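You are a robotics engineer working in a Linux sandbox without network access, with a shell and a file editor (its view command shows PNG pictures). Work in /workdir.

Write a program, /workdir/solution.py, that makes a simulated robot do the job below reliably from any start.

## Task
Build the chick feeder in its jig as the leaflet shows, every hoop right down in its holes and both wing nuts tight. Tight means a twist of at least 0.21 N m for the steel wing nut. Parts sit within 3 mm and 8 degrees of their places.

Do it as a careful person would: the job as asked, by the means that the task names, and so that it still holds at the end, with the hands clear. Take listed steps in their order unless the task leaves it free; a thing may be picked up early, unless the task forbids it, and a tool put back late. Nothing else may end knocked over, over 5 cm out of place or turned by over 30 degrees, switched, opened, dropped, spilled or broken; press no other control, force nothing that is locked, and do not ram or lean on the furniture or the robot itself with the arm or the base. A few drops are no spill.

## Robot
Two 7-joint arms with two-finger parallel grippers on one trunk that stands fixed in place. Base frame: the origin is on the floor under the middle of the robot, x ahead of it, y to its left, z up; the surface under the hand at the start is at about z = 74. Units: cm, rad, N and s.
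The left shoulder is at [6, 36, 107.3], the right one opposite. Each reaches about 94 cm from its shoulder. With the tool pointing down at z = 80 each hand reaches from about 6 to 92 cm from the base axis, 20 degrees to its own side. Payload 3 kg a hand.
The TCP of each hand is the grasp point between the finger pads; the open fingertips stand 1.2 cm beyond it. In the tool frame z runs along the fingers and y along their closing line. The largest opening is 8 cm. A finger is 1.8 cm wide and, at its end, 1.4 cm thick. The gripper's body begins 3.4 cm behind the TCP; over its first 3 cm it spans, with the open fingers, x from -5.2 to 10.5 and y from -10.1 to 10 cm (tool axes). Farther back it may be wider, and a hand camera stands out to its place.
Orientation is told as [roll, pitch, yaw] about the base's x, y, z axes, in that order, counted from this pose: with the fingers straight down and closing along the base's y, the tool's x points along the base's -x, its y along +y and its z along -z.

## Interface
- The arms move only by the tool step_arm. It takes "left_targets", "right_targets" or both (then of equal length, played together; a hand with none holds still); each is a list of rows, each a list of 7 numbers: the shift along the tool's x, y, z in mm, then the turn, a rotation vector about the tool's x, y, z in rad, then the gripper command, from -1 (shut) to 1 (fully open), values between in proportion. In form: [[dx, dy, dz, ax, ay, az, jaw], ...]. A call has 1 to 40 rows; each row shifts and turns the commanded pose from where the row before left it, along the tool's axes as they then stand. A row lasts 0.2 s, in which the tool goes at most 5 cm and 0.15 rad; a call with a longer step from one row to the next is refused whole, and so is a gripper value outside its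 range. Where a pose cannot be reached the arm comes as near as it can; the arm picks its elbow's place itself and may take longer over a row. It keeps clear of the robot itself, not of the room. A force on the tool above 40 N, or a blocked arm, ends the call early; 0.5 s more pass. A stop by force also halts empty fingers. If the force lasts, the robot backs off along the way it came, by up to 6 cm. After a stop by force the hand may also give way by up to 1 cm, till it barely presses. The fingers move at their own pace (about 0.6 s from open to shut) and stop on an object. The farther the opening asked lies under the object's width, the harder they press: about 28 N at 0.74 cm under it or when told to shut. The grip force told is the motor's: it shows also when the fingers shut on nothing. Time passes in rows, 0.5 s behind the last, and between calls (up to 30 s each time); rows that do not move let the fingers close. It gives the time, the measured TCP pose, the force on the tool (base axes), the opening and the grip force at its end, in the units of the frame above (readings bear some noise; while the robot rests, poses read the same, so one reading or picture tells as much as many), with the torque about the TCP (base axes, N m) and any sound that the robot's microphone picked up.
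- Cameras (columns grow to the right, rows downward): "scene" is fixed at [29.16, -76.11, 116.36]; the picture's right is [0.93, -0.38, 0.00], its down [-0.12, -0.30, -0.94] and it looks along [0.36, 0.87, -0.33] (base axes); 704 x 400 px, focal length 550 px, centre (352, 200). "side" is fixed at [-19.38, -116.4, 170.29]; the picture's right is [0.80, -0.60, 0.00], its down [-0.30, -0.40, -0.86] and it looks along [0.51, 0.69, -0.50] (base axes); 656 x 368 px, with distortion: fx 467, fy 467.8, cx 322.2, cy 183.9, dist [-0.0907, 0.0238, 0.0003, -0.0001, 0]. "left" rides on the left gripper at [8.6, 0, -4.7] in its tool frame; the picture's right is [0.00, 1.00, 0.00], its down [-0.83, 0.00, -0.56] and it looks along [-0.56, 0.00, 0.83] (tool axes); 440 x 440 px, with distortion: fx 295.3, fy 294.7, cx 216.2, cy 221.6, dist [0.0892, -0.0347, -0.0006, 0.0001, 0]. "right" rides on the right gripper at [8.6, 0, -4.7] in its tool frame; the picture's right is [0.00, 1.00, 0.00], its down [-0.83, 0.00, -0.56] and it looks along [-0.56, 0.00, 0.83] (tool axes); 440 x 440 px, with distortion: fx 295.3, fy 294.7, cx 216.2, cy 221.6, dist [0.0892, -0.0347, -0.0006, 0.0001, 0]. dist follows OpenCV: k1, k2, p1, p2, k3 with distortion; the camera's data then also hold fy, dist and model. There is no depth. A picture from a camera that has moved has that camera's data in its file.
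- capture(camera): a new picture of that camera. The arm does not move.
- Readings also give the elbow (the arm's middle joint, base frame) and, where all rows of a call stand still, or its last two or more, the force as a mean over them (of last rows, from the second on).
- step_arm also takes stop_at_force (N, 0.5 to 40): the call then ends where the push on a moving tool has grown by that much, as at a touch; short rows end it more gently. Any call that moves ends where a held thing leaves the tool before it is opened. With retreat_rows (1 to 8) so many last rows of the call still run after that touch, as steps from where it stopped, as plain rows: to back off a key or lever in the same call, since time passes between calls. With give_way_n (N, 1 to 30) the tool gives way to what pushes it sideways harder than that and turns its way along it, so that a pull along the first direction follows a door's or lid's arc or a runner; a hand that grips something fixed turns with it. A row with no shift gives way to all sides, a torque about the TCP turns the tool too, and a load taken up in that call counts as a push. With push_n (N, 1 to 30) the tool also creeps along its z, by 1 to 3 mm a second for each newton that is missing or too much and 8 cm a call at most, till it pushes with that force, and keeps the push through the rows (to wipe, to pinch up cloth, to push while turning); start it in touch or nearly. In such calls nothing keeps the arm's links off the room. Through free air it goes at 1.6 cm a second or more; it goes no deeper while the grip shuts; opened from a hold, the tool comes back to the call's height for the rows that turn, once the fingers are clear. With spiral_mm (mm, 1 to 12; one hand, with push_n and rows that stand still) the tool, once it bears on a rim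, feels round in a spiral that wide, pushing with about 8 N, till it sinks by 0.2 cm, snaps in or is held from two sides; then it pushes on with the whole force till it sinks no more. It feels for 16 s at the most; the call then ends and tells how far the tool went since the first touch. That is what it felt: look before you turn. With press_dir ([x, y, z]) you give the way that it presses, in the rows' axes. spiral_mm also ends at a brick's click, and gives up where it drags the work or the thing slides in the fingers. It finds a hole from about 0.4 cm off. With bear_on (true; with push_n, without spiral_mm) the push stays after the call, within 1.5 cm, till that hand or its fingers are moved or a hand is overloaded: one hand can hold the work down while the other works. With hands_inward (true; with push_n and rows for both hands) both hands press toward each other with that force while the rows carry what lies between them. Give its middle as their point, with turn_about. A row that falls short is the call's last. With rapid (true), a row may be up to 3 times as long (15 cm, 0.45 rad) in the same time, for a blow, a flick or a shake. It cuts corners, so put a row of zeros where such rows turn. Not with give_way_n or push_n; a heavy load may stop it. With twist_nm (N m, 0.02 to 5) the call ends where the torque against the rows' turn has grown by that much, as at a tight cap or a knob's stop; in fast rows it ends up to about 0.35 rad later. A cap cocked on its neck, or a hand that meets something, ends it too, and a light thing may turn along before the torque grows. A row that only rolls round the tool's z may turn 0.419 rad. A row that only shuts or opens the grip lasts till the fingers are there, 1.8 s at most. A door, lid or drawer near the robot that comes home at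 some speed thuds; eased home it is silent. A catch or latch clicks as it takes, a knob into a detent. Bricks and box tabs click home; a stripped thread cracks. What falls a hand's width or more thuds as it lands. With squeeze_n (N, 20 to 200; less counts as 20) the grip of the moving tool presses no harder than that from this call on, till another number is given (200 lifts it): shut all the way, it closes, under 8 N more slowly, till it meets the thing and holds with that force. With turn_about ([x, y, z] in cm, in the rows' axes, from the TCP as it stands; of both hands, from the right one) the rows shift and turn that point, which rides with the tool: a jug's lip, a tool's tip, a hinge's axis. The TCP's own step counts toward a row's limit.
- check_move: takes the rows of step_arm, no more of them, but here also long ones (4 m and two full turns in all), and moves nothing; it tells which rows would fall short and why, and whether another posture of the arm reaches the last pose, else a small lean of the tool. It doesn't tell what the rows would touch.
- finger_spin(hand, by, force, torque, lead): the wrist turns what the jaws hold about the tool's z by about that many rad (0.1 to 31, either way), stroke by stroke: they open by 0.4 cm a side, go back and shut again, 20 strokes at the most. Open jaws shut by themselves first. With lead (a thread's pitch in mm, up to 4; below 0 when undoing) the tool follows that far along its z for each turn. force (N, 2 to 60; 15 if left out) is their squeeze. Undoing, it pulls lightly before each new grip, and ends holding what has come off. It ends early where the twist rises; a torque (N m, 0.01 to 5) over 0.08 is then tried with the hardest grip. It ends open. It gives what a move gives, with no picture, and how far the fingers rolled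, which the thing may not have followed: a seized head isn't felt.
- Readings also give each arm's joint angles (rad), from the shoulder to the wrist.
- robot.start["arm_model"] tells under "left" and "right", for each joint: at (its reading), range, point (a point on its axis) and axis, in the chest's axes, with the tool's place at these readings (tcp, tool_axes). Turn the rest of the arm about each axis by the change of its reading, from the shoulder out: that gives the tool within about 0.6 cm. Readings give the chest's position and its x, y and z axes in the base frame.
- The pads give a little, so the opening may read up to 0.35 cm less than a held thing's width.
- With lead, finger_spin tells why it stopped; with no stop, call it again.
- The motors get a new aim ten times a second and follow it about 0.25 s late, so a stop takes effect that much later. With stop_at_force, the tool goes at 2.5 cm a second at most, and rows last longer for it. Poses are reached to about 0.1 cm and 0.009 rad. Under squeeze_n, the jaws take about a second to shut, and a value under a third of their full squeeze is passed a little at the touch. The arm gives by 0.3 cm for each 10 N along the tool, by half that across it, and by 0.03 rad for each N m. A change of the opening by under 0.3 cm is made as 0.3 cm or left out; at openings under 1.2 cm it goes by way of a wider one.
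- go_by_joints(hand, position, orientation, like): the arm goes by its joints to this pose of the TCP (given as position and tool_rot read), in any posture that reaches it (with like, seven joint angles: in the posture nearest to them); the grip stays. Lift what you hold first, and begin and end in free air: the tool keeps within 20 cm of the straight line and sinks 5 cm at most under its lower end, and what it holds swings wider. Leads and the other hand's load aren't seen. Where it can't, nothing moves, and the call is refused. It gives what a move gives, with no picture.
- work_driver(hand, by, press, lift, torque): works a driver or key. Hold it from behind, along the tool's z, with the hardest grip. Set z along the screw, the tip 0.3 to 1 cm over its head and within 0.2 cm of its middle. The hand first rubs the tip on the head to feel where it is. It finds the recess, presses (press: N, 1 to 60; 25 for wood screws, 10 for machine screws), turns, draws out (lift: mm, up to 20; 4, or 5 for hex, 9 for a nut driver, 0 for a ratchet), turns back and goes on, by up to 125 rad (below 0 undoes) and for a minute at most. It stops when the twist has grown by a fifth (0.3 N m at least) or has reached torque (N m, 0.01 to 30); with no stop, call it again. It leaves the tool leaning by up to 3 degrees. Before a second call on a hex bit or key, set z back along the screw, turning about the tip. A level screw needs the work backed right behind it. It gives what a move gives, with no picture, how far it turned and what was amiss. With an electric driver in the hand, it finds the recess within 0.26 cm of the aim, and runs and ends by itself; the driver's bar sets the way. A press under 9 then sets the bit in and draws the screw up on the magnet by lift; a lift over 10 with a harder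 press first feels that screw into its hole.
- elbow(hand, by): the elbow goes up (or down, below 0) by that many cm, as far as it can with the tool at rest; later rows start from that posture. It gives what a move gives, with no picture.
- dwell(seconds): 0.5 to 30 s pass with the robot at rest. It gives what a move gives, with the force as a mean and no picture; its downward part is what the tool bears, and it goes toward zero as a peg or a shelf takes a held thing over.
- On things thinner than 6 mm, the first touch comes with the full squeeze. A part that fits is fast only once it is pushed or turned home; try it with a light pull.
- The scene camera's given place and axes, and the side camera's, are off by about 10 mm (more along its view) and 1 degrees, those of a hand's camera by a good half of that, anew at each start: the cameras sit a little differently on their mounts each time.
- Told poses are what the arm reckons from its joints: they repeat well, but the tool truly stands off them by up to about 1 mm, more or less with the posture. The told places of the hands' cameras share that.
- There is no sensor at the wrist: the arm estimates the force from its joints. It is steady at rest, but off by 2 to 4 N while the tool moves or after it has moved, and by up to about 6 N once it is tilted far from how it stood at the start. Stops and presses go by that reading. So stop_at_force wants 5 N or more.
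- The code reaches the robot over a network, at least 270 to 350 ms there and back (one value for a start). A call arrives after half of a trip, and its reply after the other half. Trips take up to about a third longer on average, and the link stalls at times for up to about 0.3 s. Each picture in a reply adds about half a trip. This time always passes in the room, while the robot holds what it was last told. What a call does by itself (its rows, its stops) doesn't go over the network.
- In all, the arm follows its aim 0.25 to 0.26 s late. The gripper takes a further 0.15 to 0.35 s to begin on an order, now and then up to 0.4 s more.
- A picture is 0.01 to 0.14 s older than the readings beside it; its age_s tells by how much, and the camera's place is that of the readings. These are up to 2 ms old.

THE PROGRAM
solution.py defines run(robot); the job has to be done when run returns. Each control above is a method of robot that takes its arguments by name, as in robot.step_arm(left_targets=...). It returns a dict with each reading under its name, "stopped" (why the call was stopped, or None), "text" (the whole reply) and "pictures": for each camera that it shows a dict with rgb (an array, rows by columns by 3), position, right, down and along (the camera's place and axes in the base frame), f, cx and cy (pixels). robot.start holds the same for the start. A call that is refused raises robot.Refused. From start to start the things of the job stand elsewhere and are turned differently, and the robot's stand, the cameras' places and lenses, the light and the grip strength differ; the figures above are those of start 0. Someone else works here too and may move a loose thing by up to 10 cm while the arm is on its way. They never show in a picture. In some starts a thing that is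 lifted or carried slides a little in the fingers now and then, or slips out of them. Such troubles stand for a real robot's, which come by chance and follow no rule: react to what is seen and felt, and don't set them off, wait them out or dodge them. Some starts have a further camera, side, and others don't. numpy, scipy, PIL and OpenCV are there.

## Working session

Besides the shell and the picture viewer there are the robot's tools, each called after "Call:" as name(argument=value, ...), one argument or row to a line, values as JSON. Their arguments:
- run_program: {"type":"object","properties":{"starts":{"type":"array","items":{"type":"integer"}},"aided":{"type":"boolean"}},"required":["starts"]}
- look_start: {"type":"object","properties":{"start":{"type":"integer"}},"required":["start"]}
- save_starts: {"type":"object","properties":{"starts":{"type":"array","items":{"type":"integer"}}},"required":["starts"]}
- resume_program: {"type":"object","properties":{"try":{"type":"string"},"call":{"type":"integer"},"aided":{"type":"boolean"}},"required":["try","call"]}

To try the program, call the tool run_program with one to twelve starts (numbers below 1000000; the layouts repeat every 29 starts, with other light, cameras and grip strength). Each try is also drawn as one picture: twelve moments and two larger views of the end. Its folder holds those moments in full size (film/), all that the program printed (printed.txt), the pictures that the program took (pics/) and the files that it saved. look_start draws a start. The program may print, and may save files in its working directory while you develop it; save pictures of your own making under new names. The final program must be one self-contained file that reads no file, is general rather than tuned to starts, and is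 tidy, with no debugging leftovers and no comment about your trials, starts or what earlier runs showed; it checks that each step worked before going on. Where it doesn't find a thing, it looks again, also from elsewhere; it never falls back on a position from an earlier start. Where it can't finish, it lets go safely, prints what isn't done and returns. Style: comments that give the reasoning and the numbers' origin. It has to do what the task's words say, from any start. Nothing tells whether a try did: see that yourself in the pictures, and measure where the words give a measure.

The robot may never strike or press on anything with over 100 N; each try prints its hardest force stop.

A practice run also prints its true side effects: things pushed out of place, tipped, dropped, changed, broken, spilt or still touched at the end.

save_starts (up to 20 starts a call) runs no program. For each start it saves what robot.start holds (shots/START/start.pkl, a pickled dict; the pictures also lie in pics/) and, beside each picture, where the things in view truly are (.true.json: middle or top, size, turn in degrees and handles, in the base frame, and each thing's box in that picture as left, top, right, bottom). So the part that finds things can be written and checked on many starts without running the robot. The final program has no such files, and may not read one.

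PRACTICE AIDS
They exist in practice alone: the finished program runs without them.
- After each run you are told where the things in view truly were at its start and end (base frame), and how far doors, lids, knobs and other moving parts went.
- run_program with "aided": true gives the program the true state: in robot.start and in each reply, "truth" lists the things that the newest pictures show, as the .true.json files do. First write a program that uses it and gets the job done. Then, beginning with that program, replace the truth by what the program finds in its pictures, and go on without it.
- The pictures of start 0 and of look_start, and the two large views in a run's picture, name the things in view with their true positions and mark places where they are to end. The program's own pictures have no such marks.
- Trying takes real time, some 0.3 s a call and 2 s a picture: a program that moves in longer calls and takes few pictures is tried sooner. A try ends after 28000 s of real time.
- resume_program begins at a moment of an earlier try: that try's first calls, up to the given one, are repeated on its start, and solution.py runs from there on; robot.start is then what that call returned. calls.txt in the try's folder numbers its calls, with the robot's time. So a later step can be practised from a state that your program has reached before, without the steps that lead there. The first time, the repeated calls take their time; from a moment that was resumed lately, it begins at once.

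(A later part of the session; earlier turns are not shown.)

View /workdir/dev/m0.png

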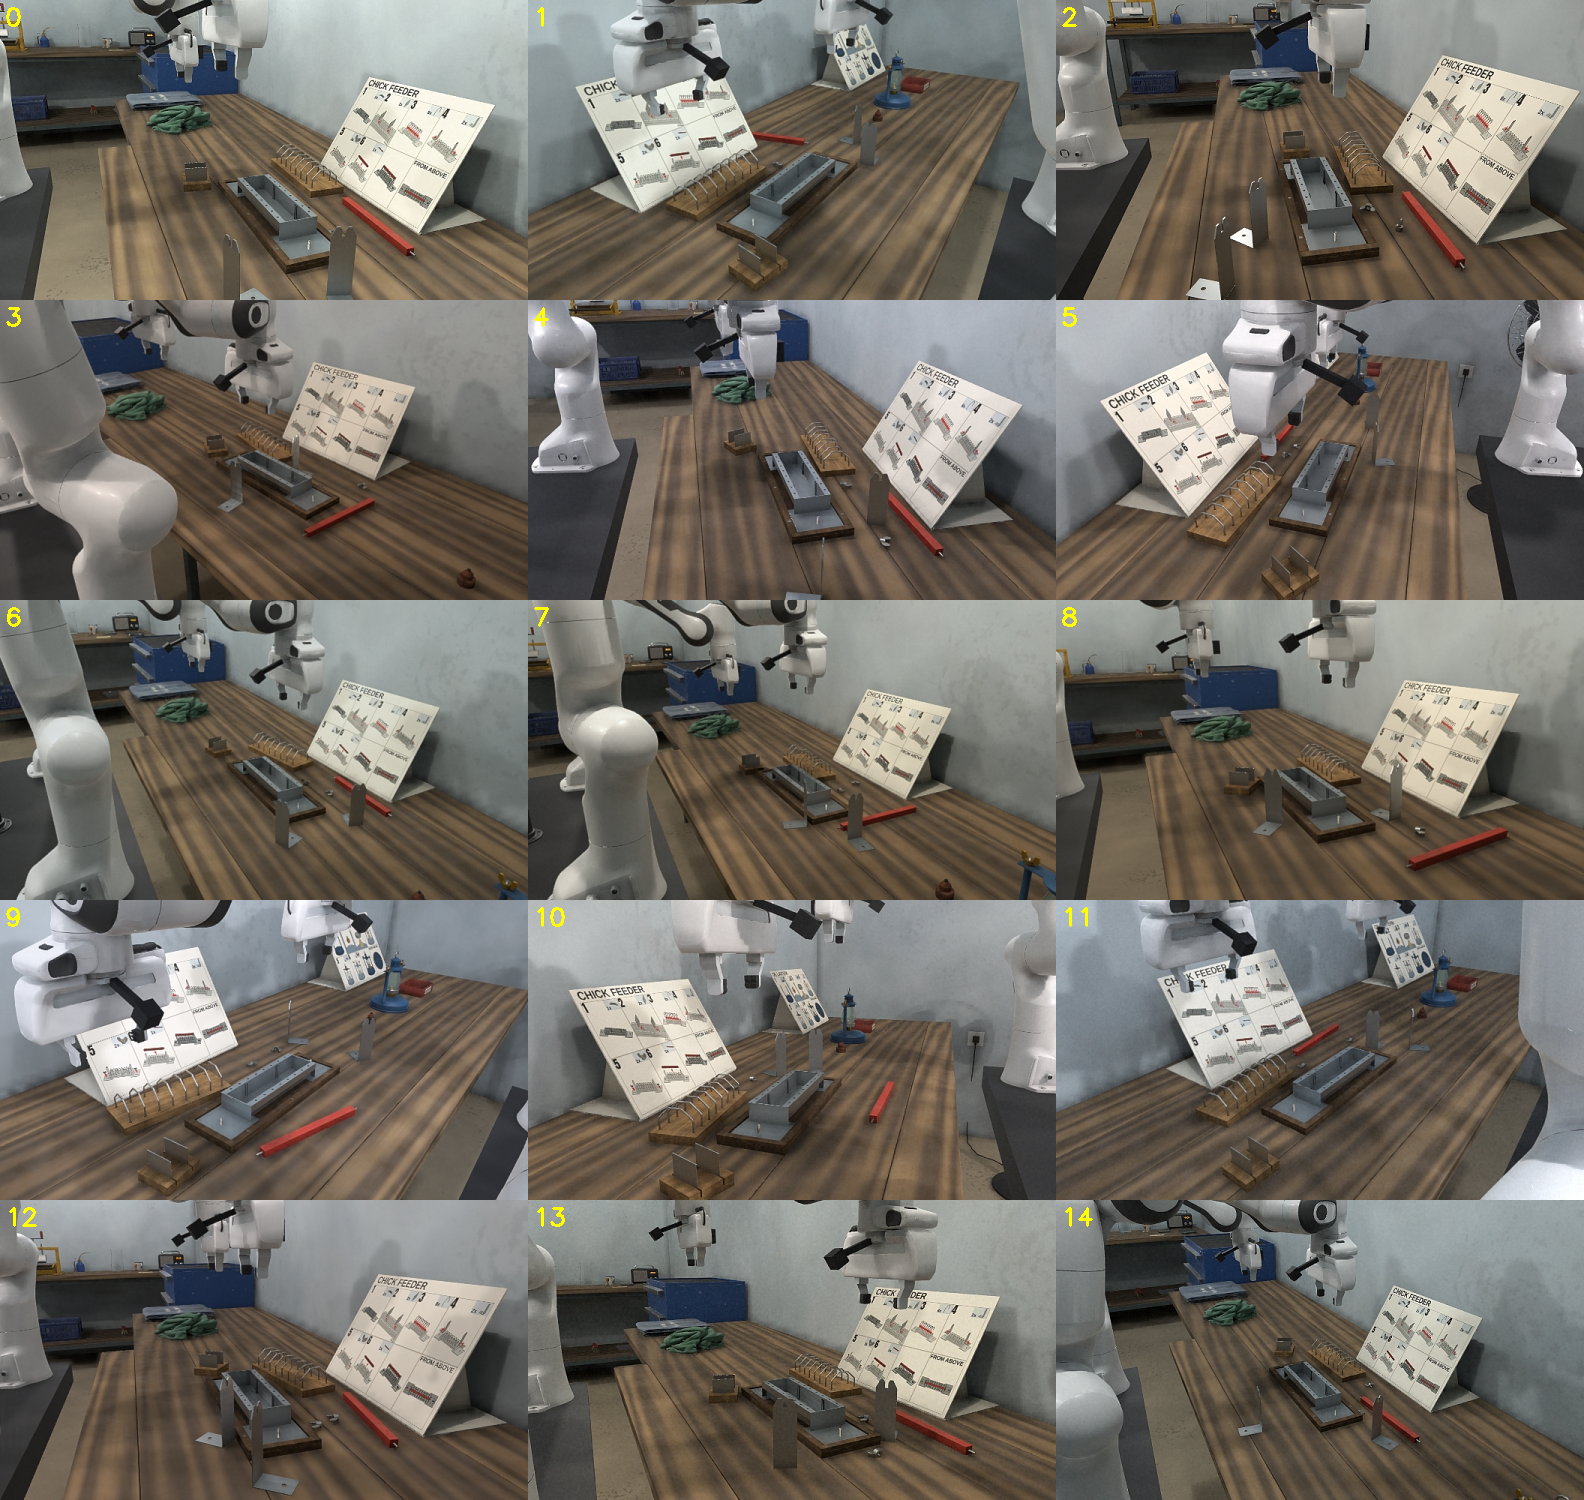

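View /workdir/dev/m1.png

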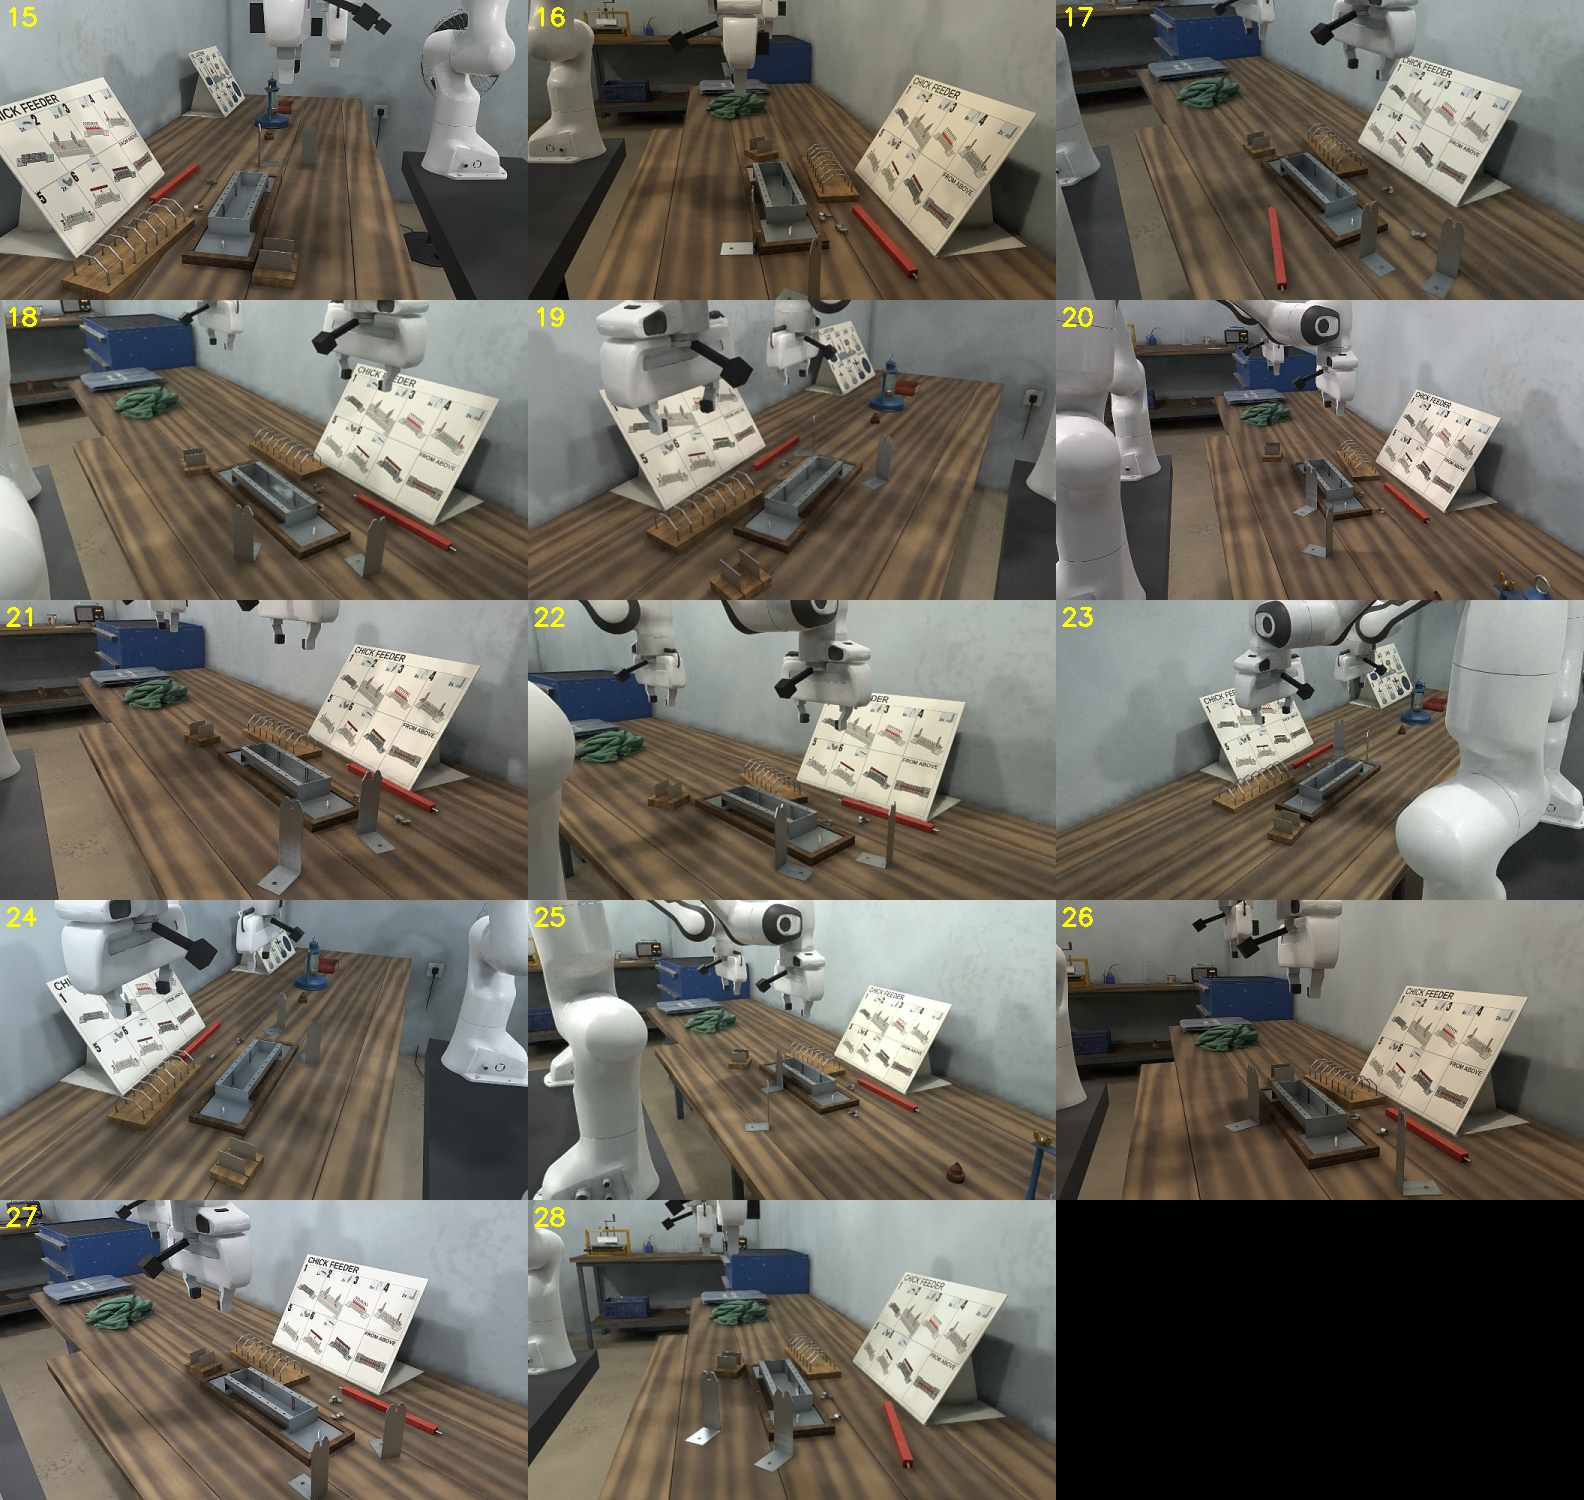

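```bash
cd /workdir && cat > dev/truth.py <<'E'
import json,glob
def truth(s):
    out={}
    for f in glob.glob(f'/workdir/shots/{s}/pics/*.true.json'):
        for t in json.load(open(f))['things']:
            out[(t['name'],tuple(t['centre']))]=t
    return list(out.values())
if __name__=='__main__':
  for s in range(29):
    T=truth(s)
    def f(n): return ' '.join(f"({t['centre'][0]:.0f},{t['centre'][1]:.0f} y{t['yaw']:.0f}{' t%d z%.1f'%(t['tilt'],t['centre'][2]) if 'nut' in n else ''})" for t in T if t['name']==n)
    h=[t for t in T if t['name']=='wire hoop']
    print(s,'blk',f('partition block'),'hoop',len(h),h[0]['centre'][:2],h[-1]['centre'][:2],h[0]['yaw'],'br',f('fork bracket'),'bar',f('red spinner bar'),'nut',f('steel wing nut'), set(t['name'] for t in T)-{'partition block','wire hoop','fork bracket','red spinner bar','steel wing nut','trough partition'} or '')
  print({(t['name'],tuple(t['size'])) for s in range(29) for t in truth(s)})
  print({(t['name'],tuple(t['foot_top_z'])) for s in range(29) for t in truth(s)})
E
python3 dev/truth.py
```

```text
0 blk (53,22 y-100) hoop 8 [82.2, 28.4] [81.7, 6.0] -91.0 br (49,-27 y18) (62,-34 y-109) bar (83,-13 y-93) nut (72,-2 y-84 t0 z75.0) (72,-14 y79 t90 z74.7) 
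1 blk (51,14 y-100) hoop 8 [75.8, 7.0] [76.3, -15.4] -89.0 br (51,-39 y-86) (62,-48 y-7) bar (84,-35 y14) nut (67,-12 y170 t90 z74.7) (71,-22 y14 t90 z74.7) 
2 blk  hoop 8 [73.5, 24.0] [71.7, 1.7] -95.0 br (38,-26 y153) (44,-12 y135) bar (78,-16 y89) nut (68,-8 y-33 t90 z74.7) (72,-16 y-129 t0 z75.0) {'feeder trough'}
3 blk  hoop 8 [80.1, 24.4] [76.1, 2.3] -100.0 br (75,-9 y-75) (47,-9 y-168) bar (65,-33 y-4) nut (72,-19 y57 t90 z74.7) (82,-27 y-88 t90 z74.7) {'feeder trough'}
4 blk (48,33 y-69) hoop 8 [72.4, 32.6] [71.3, 10.3] -93.0 br (73,-12 y64) (50,-33 y159) bar (79,-16 y-89) nut (71,2 y131 t90 z74.7) (70,-22 y61 t90 z74.7) 
5 blk (56,27 y-123) hoop 8 [75.7, 20.4] [73.9, -1.9] -95.0 br (45,-22 y-158) (53,-47 y-77) bar (78,-24 y-90) nut (72,-23 y-70 t90 z74.7) (73,-16 y-134 t90 z74.7) 
6 blk (54,22 y-82) hoop 8 [70.7, 19.4] [75.3, -2.6] -78.0 br (70,-38 y76) (50,-39 y22) bar (80,-29 y-91) nut (70,-15 y-74 t0 z75.0) (73,-24 y-96 t90 z74.7) 
7 blk (53,20 y-91) hoop 8 [72.3, 22.4] [70.7, 0.0] -94.0 br (58,-41 y-95) (48,-25 y162) bar (70,-33 y0) nut (71,-12 y103 t90 z74.7) (79,-9 y148 t90 z74.7) 
8 blk (52,14 y-128) hoop 8 [78.7, 29.3] [78.3, 6.9] -91.0 br (77,-16 y107) (51,-12 y-136) bar (80,-37 y-174) nut (73,0 y-117 t90 z74.7) (78,-27 y47 t90 z74.7) 
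9 blk (57,24 y-83) hoop 8 [76.6, 20.3] [72.5, -1.8] -101.0 br (53,-40 y-31) (72,-37 y-152) bar (45,-1 y74) nut (72,-16 y60 t90 z74.7) (72,-27 y-145 t90 z74.7) 
10 blk (61,37 y-110) hoop 8 [73.3, 24.4] [75.7, 2.2] -84.0 br (62,-26 y116) (73,-22 y-22) bar (40,-7 y88) nut (78,-6 y26 t90 z74.7) (76,-14 y-70 t90 z74.7) 
11 blk (54,23 y-93) hoop 8 [72.7, 15.3] [75.4, -6.9] -83.0 br (63,-39 y-80) (51,-45 y-151) bar (79,-31 y-85) nut (72,-14 y77 t90 z74.7) (71,-36 y93 t90 z74.7) 
12 blk (56,24 y-126) hoop 8 [72.1, 21.0] [76.2, -1.0] -79.0 br (49,-18 y134) (54,-35 y-39) bar (79,-19 y-99) nut (68,-19 y-102 t90 z74.7) (73,-18 y-98 t90 z74.7) 
13 blk  hoop 8 [77.1, 28.4] [76.0, 6.0] -93.0 br (69,-20 y42) (46,-20 y66) bar (77,-21 y-91) nut (70,-12 y-112 t90 z74.7) (62,-26 y178 t90 z74.7) {'feeder trough'}
14 blk (68,37 y-118) hoop 8 [80.2, 29.6] [81.0, 7.2] -88.0 br (41,-8 y174) (70,-29 y-71) bar (77,-20 y94) nut (83,-1 y174 t90 z74.7) (72,-14 y97 t90 z74.7) 
15 blk (48,23 y-91) hoop 8 [77.3, 32.9] [72.6, 10.9] -102.0 br (46,-33 y-93) (58,-30 y-163) bar (79,-10 y-97) nut (69,3 y-76 t90 z74.7) (70,-13 y11 t90 z74.7) 
16 blk  hoop 8 [74.9, 14.9] [73.3, -7.5] -94.0 br (56,-41 y141) (49,-25 y172) bar (76,-26 y94) nut (68,-16 y38 t90 z74.7) (70,-21 y101 t90 z74.7) {'feeder trough'}
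17 blk (56,22 y-88) hoop 8 [74.5, 20.1] [71.7, -2.2] -97.0 br (57,-35 y-85) (64,-45 y-156) bar (42,-21 y71) nut (75,-15 y-77 t90 z74.7) (70,-32 y132 t90 z74.7) 
18 blk (51,25 y-103) hoop 8 [75.7, 28.0] [76.6, 5.6] -88.0 br (46,-15 y43) (62,-30 y83) bar (79,-24 y-86) nut (67,-10 y-78 t90 z74.7) (72,-4 y-75 t0 z75.0) 
19 blk  hoop 8 [75.8, 26.7] [73.1, 4.4] -97.0 br (72,-24 y28) (47,-17 y71) bar (78,-20 y-90) nut (68,-6 y16 t90 z74.7) (72,-15 y-121 t90 z74.7) {'feeder trough'}
20 blk  hoop 8 [81.8, 28.6] [78.8, 6.4] -98.0 br (53,-10 y-146) (51,-30 y138) bar (83,-14 y-90) nut (73,-17 y-76 t90 z74.7) (72,-5 y-100 t90 z74.7) {'feeder trough'}
21 blk  hoop 8 [76.5, 30.8] [77.6, 8.4] -87.0 br (65,-30 y-99) (46,-30 y-155) bar (83,-16 y-90) nut (72,-17 y-60 t90 z74.7) (74,-28 y98 t90 z74.7) {'feeder trough'}
22 blk (48,15 y-66) hoop 8 [77.3, 14.8] [70.8, -6.6] -107.0 br (49,-32 y-72) (63,-39 y106) bar (81,-29 y93) nut (68,-23 y-123 t90 z74.7) (75,-27 y-20 t90 z74.7) 
23 blk  hoop 8 [77.6, 15.3] [76.4, -7.0] -93.0 br (56,-36 y-160) (72,-36 y122) bar (78,-28 y-90) nut (69,-25 y74 t90 z74.7) (74,-20 y-78 t90 z74.7) {'feeder trough'}
24 blk  hoop 8 [77.2, 17.9] [77.8, -4.5] -88.0 br (63,-36 y57) (48,-24 y-54) bar (81,-22 y-89) nut (74,-14 y66 t90 z74.7) (70,-25 y-116 t90 z74.7) {'feeder trough'}
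25 blk (53,20 y-125) hoop 8 [75.7, 18.8] [76.5, -3.6] -88.0 br (40,-26 y159) (53,-5 y-178) bar (81,-26 y-88) nut (75,-16 y-84 t90 z74.7) (65,-32 y-82 t90 z74.7) 
26 blk  hoop 8 [73.0, 29.7] [75.3, 7.5] -84.0 br (46,5 y-160) (66,-29 y-17) bar (78,-13 y-89) nut (69,-0 y-95 t90 z74.7) (71,-9 y-163 t90 z74.7) {'feeder trough'}
27 blk  hoop 8 [78.4, 11.5] [76.6, -10.8] -95.0 br (73,-43 y63) (54,-41 y90) bar (84,-35 y-87) nut (78,-25 y-37 t90 z74.7) (74,-30 y166 t90 z74.7) {'feeder trough'}
28 blk (58,17 y-113) hoop 8 [80.8, 31.6] [82.1, 9.2] -87.0 br (62,-29 y-136) (50,-18 y-126) bar (87,-25 y-106) nut (79,-5 y7 t90 z74.7) (78,-16 y-151 t90 z74.7) 
{('partition block', (8.0, 7.0, 2.0)), ('steel wing nut', (3.1, 1.4, 2.0)), ('red spinner bar', (26.8, 1.7, 1.7)), ('feeder trough', (38.0, 10.0, 4.2)), ('trough partition', (0.2, 5.4, 4.8)), ('wire hoop', (0.4, 7.4, 5.8)), ('fork bracket', (6.1, 4.0, 12.4))}
{('feeder trough', (75.2, 79.4)), ('steel wing nut', (74.0, 76.0)), ('trough partition', (74.8, 79.6)), ('partition block', (74.0, 76.0)), ('wire hoop', (74.6, 80.4)), ('red spinner bar', (74.0, 75.7)), ('fork bracket', (74.0, 86.4)), ('steel wing nut', (74.0, 75.4))}
```

Call:
look_start(
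  start=2,
)

```text
time_s: 0.0
left_position: [57.05, 35.98, 109.83]
left_tool_rot: [0.0, 0.0, 0.0]
left_ft_force: [0.0, 0.0, 0.0]
left_moment: [0.0, 0.0, 0.0]
left_opening: 8.0
left_grasp_force: 0.1
left_joint angles: [0.002, -0.131, -0.002, 2.149, 0.0, 1.124, 0.0]
left_elbow: [10.11, 36.01, 139.7]
right_position: [58.2, -18.1, 103.26]
right_tool_rot: [0.0, -0.002, 0.002]
right_ft_force: [0.0, 0.0, 0.0]
right_moment: [0.0, 0.0, 0.0]
right_opening: 8.0
right_grasp_force: 0.0
right_joint angles: [0.246, 0.051, 0.086, 2.11, -0.005, 0.981, 0.333]
right_elbow: [15.39, -32.91, 138.4]
chest position: [-0.0, 0.02, 107.3]
chest axes: [[1.0, 0.0004, 0.0], [-0.0004, 1.0, 0.0], [0.0, 0.0, 1.0]]
pictures: runs/003_start2/pics/000_scene.png, runs/003_start2/pics/000_right.png, runs/003_start2/pics/000_left.png, runs/003_start2/pics/000_side.png
```

View /workdir/runs/003_start2/pics/000_scene.png

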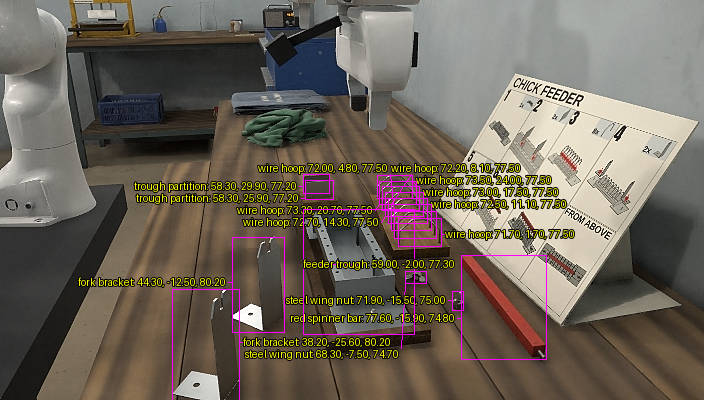

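```bash
cd /workdir && python3 -c "
import sys; sys.path.insert(0,'dev')
from truth import truth
for s in range(29):
    for t in truth(s):
        if t['name']=='feeder trough': print(s,t)
for t in truth(2): print(t)
"
python3 - <<'E'
import pickle,cv2,numpy as np
d=pickle.load(open('/workdir/shots/2/start.pkl','rb'))
im=d['pictures']['scene']['rgb'][:,:,::-1]
cv2.imwrite('/workdir/dev/a.png',cv2.resize(im[60:400,160:704],None,fx=3,fy=3,interpolation=cv2.INTER_CUBIC))
E
```

```text
2 {'name': 'feeder trough', 'centre': [59.0, -2.0, 77.3], 'size': [38.0, 10.0, 4.2], 'yaw': -90.0, 'tilt': 0, 'foot_top_z': [75.2, 79.4], 'box': [-10, 72, 70, 162]}
3 {'name': 'feeder trough', 'centre': [64.0, -7.0, 77.3], 'size': [38.0, 10.0, 4.2], 'yaw': -90.0, 'tilt': 0, 'foot_top_z': [75.2, 79.4], 'box': [-8, 185, 141, 251]}
13 {'name': 'feeder trough', 'centre': [59.0, -2.0, 77.3], 'size': [38.0, 10.0, 4.2], 'yaw': -90.0, 'tilt': 0, 'foot_top_z': [75.2, 79.4], 'box': [-8, 178, 153, 250]}
16 {'name': 'feeder trough', 'centre': [59.0, -7.0, 77.3], 'size': [38.0, 10.0, 4.2], 'yaw': -90.0, 'tilt': 0, 'foot_top_z': [75.2, 79.4], 'box': [-11, 36, 133, 135]}
19 {'name': 'feeder trough', 'centre': [59.0, -2.0, 77.3], 'size': [38.0, 10.0, 4.2], 'yaw': -90.0, 'tilt': 0, 'foot_top_z': [75.2, 79.4], 'box': [-11, 53, 70, 153]}
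20 {'name': 'feeder trough', 'centre': [64.0, 3.0, 77.3], 'size': [38.0, 10.0, 4.2], 'yaw': -90.0, 'tilt': 0, 'foot_top_z': [75.2, 79.4], 'box': [-9, 143, 128, 222]}
21 {'name': 'feeder trough', 'centre': [64.0, -2.0, 77.3], 'size': [38.0, 10.0, 4.2], 'yaw': -90.0, 'tilt': 0, 'foot_top_z': [75.2, 79.4], 'box': [-8, 181, 108, 256]}
23 {'name': 'feeder trough', 'centre': [59.0, -12.0, 77.3], 'size': [38.0, 10.0, 4.2], 'yaw': -90.0, 'tilt': 0, 'foot_top_z': [75.2, 79.4], 'box': [-10, 67, 135, 168]}
24 {'name': 'feeder trough', 'centre': [59.0, -7.0, 77.3], 'size': [38.0, 10.0, 4.2], 'yaw': -90.0, 'tilt': 0, 'foot_top_z': [75.2, 79.4], 'box': [-11, 38, 76, 136]}
26 {'name': 'feeder trough', 'centre': [59.0, 3.0, 77.3], 'size': [38.0, 10.0, 4.2], 'yaw': -90.0, 'tilt': 0, 'foot_top_z': [75.2, 79.4], 'box': [-9, 125, 141, 204]}
27 {'name': 'feeder trough', 'centre': [64.0, -17.0, 77.3], 'size': [38.0, 10.0, 4.2], 'yaw': -90.0, 'tilt': 0, 'foot_top_z': [75.2, 79.4], 'box': [-10, 96, 98, 178]}
{'name': 'trough partition', 'centre': [58.3, 29.9, 77.2], 'size': [0.2, 5.4, 4.8], 'yaw': -89.0, 'tilt': 0, 'foot_top_z': [74.8, 79.6], 'box': [153, 89, 166, 146]}
{'name': 'trough partition', 'centre': [58.3, 25.9, 77.2], 'size': [0.2, 5.4, 4.8], 'yaw': -89.0, 'tilt': 0, 'foot_top_z': [74.8, 79.6], 'box': [116, 90, 135, 146]}
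{'name': 'wire hoop', 'centre': [73.5, 24.0, 77.5], 'size': [0.4, 7.4, 5.8], 'yaw': -95.0, 'tilt': 1, 'foot_top_z': [74.6, 80.4], 'box': [125, 196, 137, 245]}
{'name': 'wire hoop', 'centre': [73.3, 20.7, 77.5], 'size': [0.4, 7.4, 5.8], 'yaw': -95.0, 'tilt': 1, 'foot_top_z': [74.6, 80.4], 'box': [100, 194, 117, 244]}
{'name': 'wire hoop', 'centre': [73.0, 17.5, 77.5], 'size': [0.4, 7.4, 5.8], 'yaw': -95.0, 'tilt': 1, 'foot_top_z': [74.6, 80.4], 'box': [76, 193, 96, 243]}
{'name': 'wire hoop', 'centre': [72.7, 14.3, 77.5], 'size': [0.4, 7.4, 5.8], 'yaw': -95.0, 'tilt': 1, 'foot_top_z': [74.6, 80.4], 'box': [51, 191, 74, 242]}
{'name': 'wire hoop', 'centre': [72.5, 11.1, 77.5], 'size': [0.4, 7.4, 5.8], 'yaw': -95.0, 'tilt': 1, 'foot_top_z': [74.6, 80.4], 'box': [26, 189, 53, 241]}
{'name': 'wire hoop', 'centre': [72.2, 8.1, 77.5], 'size': [0.4, 7.4, 5.8], 'yaw': -95.0, 'tilt': 1, 'foot_top_z': [74.6, 80.4], 'box': [1, 188, 29, 239]}
{'name': 'wire hoop', 'centre': [72.0, 4.8, 77.5], 'size': [0.4, 7.4, 5.8], 'yaw': -95.0, 'tilt': 1, 'foot_top_z': [74.6, 80.4], 'box': [-8, 187, 6, 239]}
{'name': 'wire hoop', 'centre': [71.7, 1.7, 77.5], 'size': [0.4, 7.4, 5.8], 'yaw': -95.0, 'tilt': 1, 'foot_top_z': [74.6, 80.4]}
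{'name': 'fork bracket', 'centre': [38.2, -25.6, 80.2], 'size': [6.1, 4.0, 12.4], 'yaw': 153.0, 'tilt': 0, 'foot_top_z': [74.0, 86.4]}
{'name': 'fork bracket', 'centre': [44.3, -12.5, 80.2], 'size': [6.1, 4.0, 12.4], 'yaw': 135.0, 'tilt': 0, 'foot_top_z': [74.0, 86.4]}
{'name': 'red spinner bar', 'centre': [77.6, -15.9, 74.8], 'size': [26.8, 1.7, 1.7], 'yaw': 89.0, 'tilt': 0, 'foot_top_z': [74.0, 75.7]}
{'name': 'steel wing nut', 'centre': [68.3, -7.5, 74.7], 'size': [3.1, 1.4, 2.0], 'yaw': -33.0, 'tilt': 90, 'foot_top_z': [74.0, 75.4]}
{'name': 'steel wing nut', 'centre': [71.9, -15.5, 75.0], 'size': [3.1, 1.4, 2.0], 'yaw': -129.0, 'tilt': 0, 'foot_top_z': [74.0, 76.0]}
{'name': 'feeder trough', 'centre': [59.0, -2.0, 77.3], 'size': [38.0, 10.0, 4.2], 'yaw': -90.0, 'tilt': 0, 'foot_top_z': [75.2, 79.4], 'box': [-10, 72, 70, 162]}
```

View /workdir/dev/a.png

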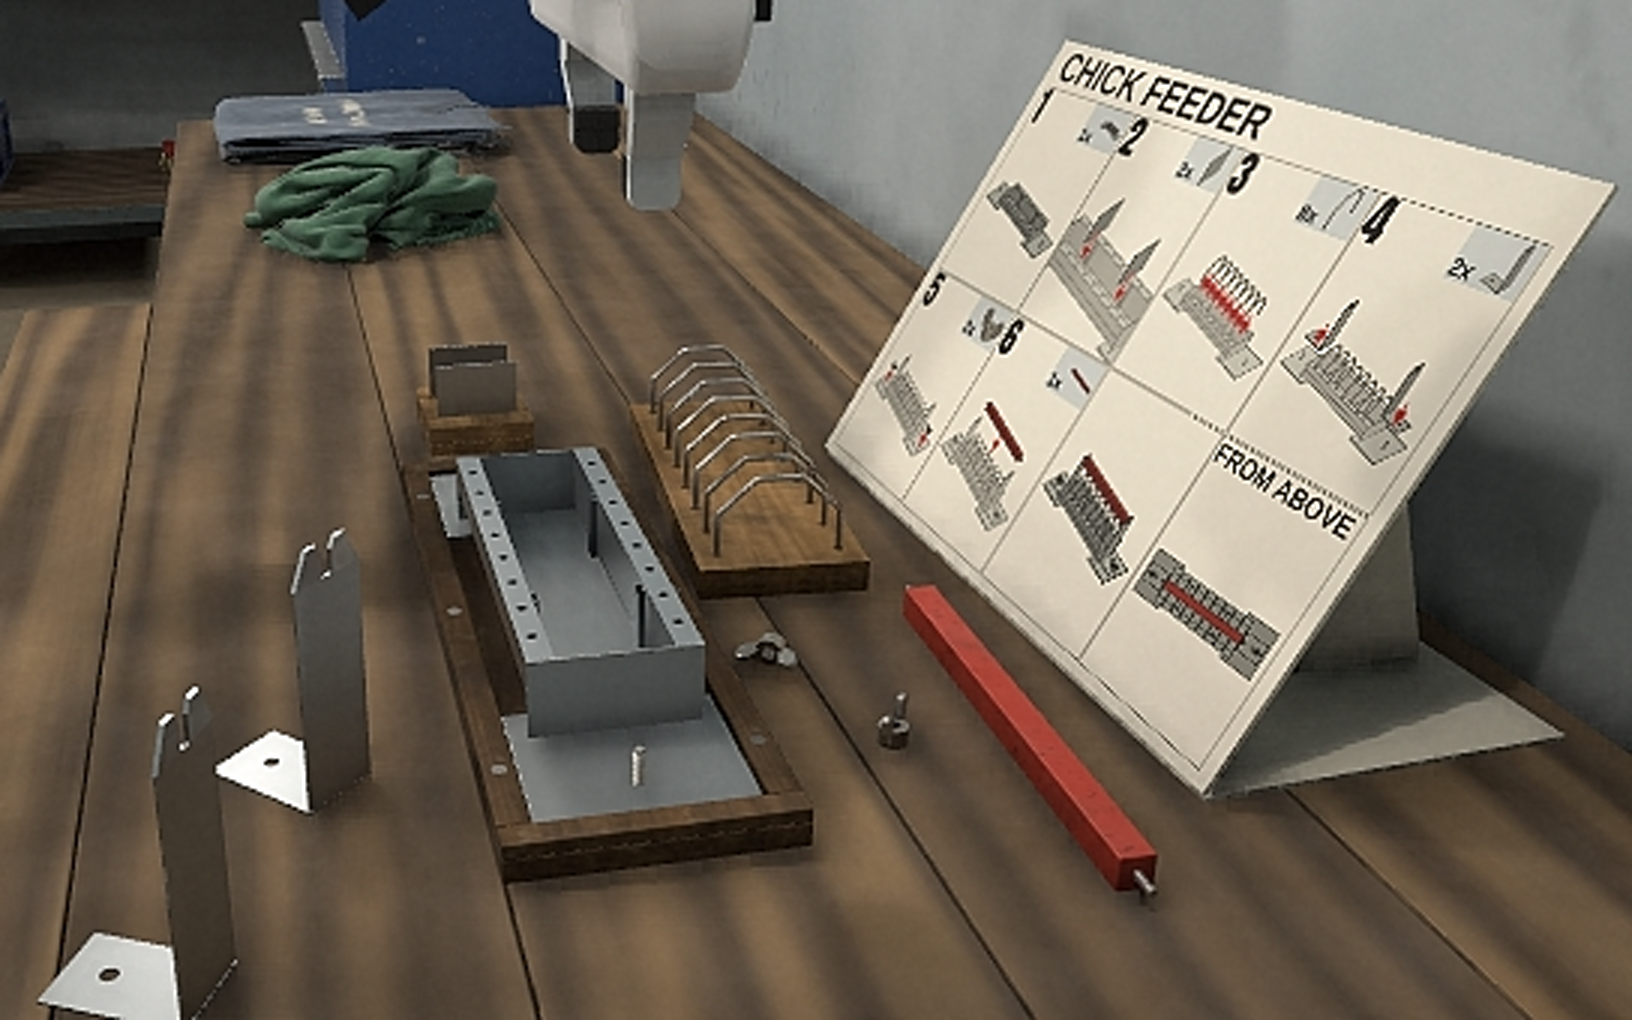

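```bash
cd /workdir && cat > dev/lib0.py <<'E'
import numpy as np, cv2, pickle, time
from scipy.spatial.transform import Rotation as Rot
R0=np.diag([-1.,1.,-1.])
def rz(a): return Rot.from_rotvec([0,0,a]).as_matrix()
def ry(a): return Rot.from_rotvec([0,a,0]).as_matrix()
def rx(a): return Rot.from_rotvec([a,0,0]).as_matrix()
def down(yaw=0,pitch=0,roll=0): return rz(np.radians(yaw))@ry(np.radians(pitch))@rx(np.radians(roll))@R0
class Arm:
    def __init__(s,robot,side):
        s.robot=robot; s.side=side; s.jaw=1.0; s.upd(robot.start); s.log=[]
    def upd(s,r):
        s.r=r; s.p=np.array(r[s.side+'_position'],float)
        s.R=Rot.from_euler('xyz',r[s.side+'_tool_rot']).as_matrix()@R0
        s.q=np.array(r[s.side+'_joint angles']); s.f=np.array(r[s.side+'_ft_force']); s.m=np.array(r[s.side+'_moment']); s.open=r[s.side+'_opening']
    def rows(s,p,R,step=4.,rstep=.14,n=None,p0=None,Ra=None):
        p0=s.p if p0 is None else p0; Ra=s.R if Ra is None else Ra
        d=np.array(p,float)-p0; w=Rot.from_matrix(Ra.T@R).as_rotvec()
        n=n or max(1,int(np.ceil(max(np.linalg.norm(d)/step,np.linalg.norm(w)/rstep))))
        out=[]
        for i in range(n):
            Ri=Ra@Rot.from_rotvec(w*i/n).as_matrix()
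            out.append([float(v) for v in (*(Ri.T@d*10/n),*(w/n),s.jaw)])
        return out
    def step(s,rows,**k):
        r=s.robot.step_arm(**{s.side+'_targets':rows},**k); s.upd(r)
        if r['stopped']: print('STOP',s.side,r['stopped'])
        return r
    def go(s,p,R=None,step=4.,rstep=.14,**k):
        R=s.R if R is None else R
        rows=s.rows(p,R,step,rstep)
        for i in range(0,len(rows),40): r=s.step(rows[i:i+40],**k)
        return r
    def grip(s,w,**k):
        s.jaw=float(np.clip(w/4-1,-1,1)); return s.step([[0,0,0,0,0,0,s.jaw]],**k)
    def show(s,tag=''):
        print(tag,s.side,'t%.1f'%s.r['time_s'],s.p,s.r[s.side+'_tool_rot'],'F',s.f,'M',s.m,'open',s.open,'q',np.round(s.q,2))
    def snap(s,tag,cam=None):
        r=s.robot.capture(camera=cam or s.side)
        pic=r['pictures'][cam or s.side]
        LOG.append(dict(tag=tag,side=s.side,cam=cam or s.side,pic=pic,p=s.p.copy(),R=s.R.copy(),q=s.q.copy(),open=s.open,truth=r.get('truth')))
        return pic
    def view(s,target,dist,yaw=0,pitch=0,roll=0):
        R=down(yaw,pitch,roll)
        a=R@np.array([-.5635,0,.8261]); c=np.array(target,float)-a*dist
        return s.go(c-R@np.array([8.6,0,-4.7]),R)
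LOG=[]
def dump(): pickle.dump(LOG,open('log.pkl','wb'))
E
cat > dev/e1.py <<'E'
def run(robot):
    L,Rr=Arm(robot,'left'),Arm(robot,'right')
    print([m for m in dir(robot) if not m.startswith('_')])
    print(robot.start.get('truth'))
    r=L.go([45,45,105]); print(r['text'], r.keys(), r['pictures'].keys())
    A=Rr
    for y in (-12,-2,8):
        A.view([92,y,85],26,0,-25); A.show(); A.snap('leaf')
    A.go([55,-5,100],down())
    for y in (-18,-2,14):
        A.view([59,y,78],24,0,0); A.show(); A.snap('trough')
    A.view([59,-18,76],20,0,20); A.show(); A.snap('trough')
    A.go([55,-5,100],down())
    A.view([70,-11,75],20,0,0); A.show(); A.snap('nut')
    r=robot.capture(camera='scene'); print(r['text'], r.keys(), r['pictures'].keys())
    dump()
E
cat dev/lib0.py dev/e1.py > solution.py
```

```text
(no output)
```

Call:
run_program(
  starts=[2],
  aided=true,
)

```text
start 2: the program ran to its end; ended at 29 s after 20 calls; force stops 0; side effects: none; picture: runs/004_start2/film.png
truly, at the start (base frame, cm): trough partition middle [58.3, 29.9, 77.2], turned -89.0 degrees; trough partition middle [58.3, 25.9, 77.2], turned -89.0 degrees; wire hoop middle [73.5, 24.0, 77.5], turned -95.0 degrees; wire hoop middle [73.3, 20.7, 77.5], turned -95.0 degrees; wire hoop middle [73.0, 17.5, 77.5], turned -95.0 degrees; wire hoop middle [72.7, 14.3, 77.5], turned -95.0 degrees; wire hoop middle [72.5, 11.1, 77.5], turned -95.0 degrees; wire hoop middle [72.2, 8.1, 77.5], turned -95.0 degrees; wire hoop middle [72.0, 4.8, 77.5], turned -95.0 degrees; wire hoop middle [71.7, 1.7, 77.5], turned -95.0 degrees; fork bracket middle [38.2, -25.6, 80.2], turned 153.0 degrees; fork bracket middle [44.3, -12.5, 80.2], turned 135.0 degrees; red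 spinner bar middle [77.6, -15.9, 74.8], turned 89.0 degrees; steel wing nut middle [68.3, -7.5, 74.7], turned -33.0 degrees; steel wing nut middle [71.9, -15.5, 75.0], turned -129.0 degrees; feeder trough middle [59.0, -2.0, 77.3], turned -90.0 degrees
truly, at the end (base frame, cm): trough partition middle [58.3, 29.9, 77.2], turned -89.0 degrees; trough partition middle [58.3, 25.9, 77.2], turned -89.0 degrees; wire hoop middle [73.5, 24.0, 77.5], turned -95.0 degrees; wire hoop middle [73.3, 20.7, 77.5], turned -95.0 degrees; wire hoop middle [73.0, 17.5, 77.5], turned -95.0 degrees; wire hoop middle [72.7, 14.3, 77.5], turned -95.0 degrees; wire hoop middle [72.5, 11.1, 77.5], turned -95.0 degrees; wire hoop middle [72.2, 8.1, 77.5], turned -95.0 degrees; wire hoop middle [72.0, 4.8, 77.5], turned -95.0 degrees; wire hoop middle [71.7, 1.7, 77.5], turned -95.0 degrees; fork bracket middle [38.2, -25.6, 80.2], turned 153.0 degrees; fork bracket middle [44.3, -12.5, 80.2], turned 135.0 degrees; red spinner bar middle [77.6, -15.9, 74.8], turned 89.0 degrees; steel wing nut middle [68.3, -7.5, 74.7], turned -33.0 degrees; steel wing nut middle [71.9, -15.5, 75.0], turned -129.0 degrees; feeder trough middle [59.0, -2.0, 77.3], turned -90.0 degrees
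2, 79.4]}]
time_s: 1.6
left_position: [44.95, 45.01, 104.96]
left_tool_rot: [-0.002, -0.002, 0.0]
left_ft_force: [4.4, 0.1, 0.6]
left_moment: [-0.01, 0.32, -0.09]
left_opening: 8.0
left_grasp_force: 0.1
left_joint angles: [-0.098, -0.433, -0.126, 2.571, -0.061, 1.0, -0.18]
left_elbow: [0.12, 36.51, 139.4]
right_position: [58.21, -18.11, 103.24]
right_tool_rot: [0.0, 0.0, 0.002]
right_ft_force: [1.4, -0.1, -0.7]
right_moment: [-0.06, 0.22, 0.04]
right_opening: 8.0
right_grasp_force: 0.0
right_joint angles: [0.246, 0.052, 0.086, 2.108, -0.005, 0.981, 0.333]
right_elbow: [15.39, -32.91, 138.4]
left joints allow a turn about the tool's z of: [4.189, -3.142]
chest position: [0.02, 0.01, 107.3]
chest axes: [[1.0, 0.0, -0.0002], [0.0, 1.0, 0.0001], [0.0002, -0.0001, 1.0]] dict_keys(['stopped', 'text', 'time_s', 'left_position', 'left_tool_rot', 'left_ft_force', 'left_moment', 'left_opening', 'left_grasp_force', 'left_joint angles', 'left_elbow', 'right_position', 'right_tool_rot', 'right_ft_force', 'right_moment', 'right_opening', 'right_grasp_force', 'right_joint angles', 'right_elbow', "left joints allow a turn about the tool's z of", 'chest position', 'chest axes', 'truth', 'pictures']) dict_keys([])
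 right t3.8 [ 79.43 -12.03  97.62] [0.002, -0.433, -0.003] F [ 3.5  1.1 -0.3] M [-0.22  0.36  0.15] open 8.0 q [ 0.33  0.61  0.    1.57 -0.26  0.56  0.52]
 right t6.6 [79.43 -2.23 97.63] [-0.002, -0.44, -0.002] F [-0.3  1.8  0.1] M [-0.25  0.26 -0.06] open 8.0 q [ 0.47  0.74 -0.02  1.35 -0.29  0.68  0.65]
 right t8.7 [79.46  7.96 97.76] [-0.002, -0.435, 0.0] F [ 1.9  0.8 -0.8] M [-0.19  0.38  0.03] open 8.0 q [ 0.59  0.99 -0.02  0.89 -0.28  0.91  0.71]
 right t13.9 [ 54.18 -17.99  93.21] [0.007, 0.0, 0.004] F [2.4 2.6 0.4] M [-0.16  0.45  0.09] open 8.0 q [0.32 0.1  0.03 2.34 0.   0.7  0.35]
 right t17.0 [54.04 -2.1  92.98] [-0.007, -0.005, -0.002] F [2.1 2.5 0.5] M [-0.29  0.31  0.21] open 8.0 q [ 0.49  0.3   0.13  2.06 -0.07  0.78  0.66]
 right t19.5 [54.15 13.98 93.2 ] [-0.003, 0.005, -0.003] F [1.6 1.9 0.5] M [-0.28  0.07  0.  ] open 8.0 q [ 0.67  0.6   0.17  1.58 -0.11  0.98  0.87]
 right t22.7 [ 60.5  -17.94  87.98] [0.009, 0.347, 0.008] F [1.9 2.1 0.2] M [-0.16  0.24  0.21] open 8.0 q [0.2  0.5  0.1  1.84 0.06 1.13 0.25]
 right t27.9 [ 67.41 -10.78  86.81] [0.005, -0.003, 0.007] F [1.8 2.3 0. ] M [-0.28  0.26  0.03] open 8.0 q [ 0.3   0.6   0.1   1.76 -0.08  0.78  0.43]
taken dict_keys(['stopped', 'text', 'taken', 'truth', 'pictures']) dict_keys(['scene'])
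```

```bash
cd /workdir && ls -R runs/004_start2 | head -40; head -c 400 runs/004_start2/printed.txt; cat runs/004_start2/calls.txt | cut -c1-150 | head; cat > dev/show.py <<'E'
import sys,pickle,cv2,numpy as np,glob
# usage: show.py run idx,idx,.. scale cols [rot]
def load(run):
    f=glob.glob(f'/workdir/runs/{int(run):03d}_*/log.pkl')[0]; return pickle.load(open(f,'rb'))
def mont(ims,cols,out='/workdir/dev/a.png'):
    h=max(i.shape[0] for i in ims); w=max(i.shape[1] for i in ims)
    ims=[cv2.copyMakeBorder(i,0,h-i.shape[0],0,w-i.shape[1],0) for i in ims]
    while len(ims)%cols: ims.append(ims[0]*0)
    cv2.imwrite(out,np.vstack([np.hstack(ims[i:i+cols]) for i in range(0,len(ims),cols)]))
if __name__=='__main__':
    L=load(sys.argv[1]); idx=range(len(L)) if sys.argv[2]=='all' else eval('list('+sys.argv[2]+')' if 'range' in sys.argv[2] else '['+sys.argv[2]+']'); sc=float(sys.argv[3]); ims=[]
    for i in idx:
        im=L[i]['pic']['rgb'][:,:,::-1]
        if len(sys.argv)>5 and sys.argv[5]=='rot': im=im[::-1,::-1]
        elif len(sys.argv)>5: x0,y0,x1,y1=eval(sys.argv[5]); im=im[y0:y1,x0:x1]
        im=cv2.resize(im,None,fx=sc,fy=sc,interpolation=cv2.INTER_CUBIC if sc>=1 else cv2.INTER_AREA)
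        cv2.putText(im,f"{i} {L[i]['tag']}",(4,16),0,.5,(0,255,255),1); ims.append(im)
    mont(ims,int(sys.argv[4]))
E
python3 dev/show.py 4 0,1 2 2 rot
```

```text
runs/004_start2:
calls.txt
film
film.png
log.pkl
pics
printed.txt
solution.py

runs/004_start2/film:
00_0s.png
01_7s.png
02_7s.png
03_12s.png
04_17s.png
05_17s.png
06_23s.png
07_23s.png
08_28s.png
09_29s.png
10_29s.png
11_29s.png

runs/004_start2/pics:
000_left.json
000_left.png
000_right.json
000_right.png
000_scene.json
000_scene.png
000_side.json
000_side.png
003_right.json
003_right.png
006_right.json
006_right.png
008_right.json
008_right.png
012_right.json
012_right.png
['Refused', 'start']
[{'name': 'trough partition', 'centre': [58.3, 29.9, 77.2], 'size': [0.2, 5.4, 4.8], 'yaw': -89.0, 'tilt': 0, 'foot_top_z': [74.8, 79.6]}, {'name': 'trough partition', 'centre': [58.3, 25.9, 77.2], 'size': [0.2, 5.4, 4.8], 'yaw': -89.0, 'tilt': 0, 'foot_top_z': [74.8, 79.6]}, {'name': 'wire hoop', 'centre': [73.5, 24.0, 77.5], 'size': [0.4, 7.4, 5.8], 'yaw': -95.0, 'tilt': 1, 1 1.6 s step_arm
2 3.8 s step_arm
3 4.2 s capture
4 6.6 s step_arm
5 7.0 s capture
6 8.7 s step_arm
7 9.0 s capture
8 12.2 s step_arm
9 13.9 s step_arm
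10 14.3 s capture
```

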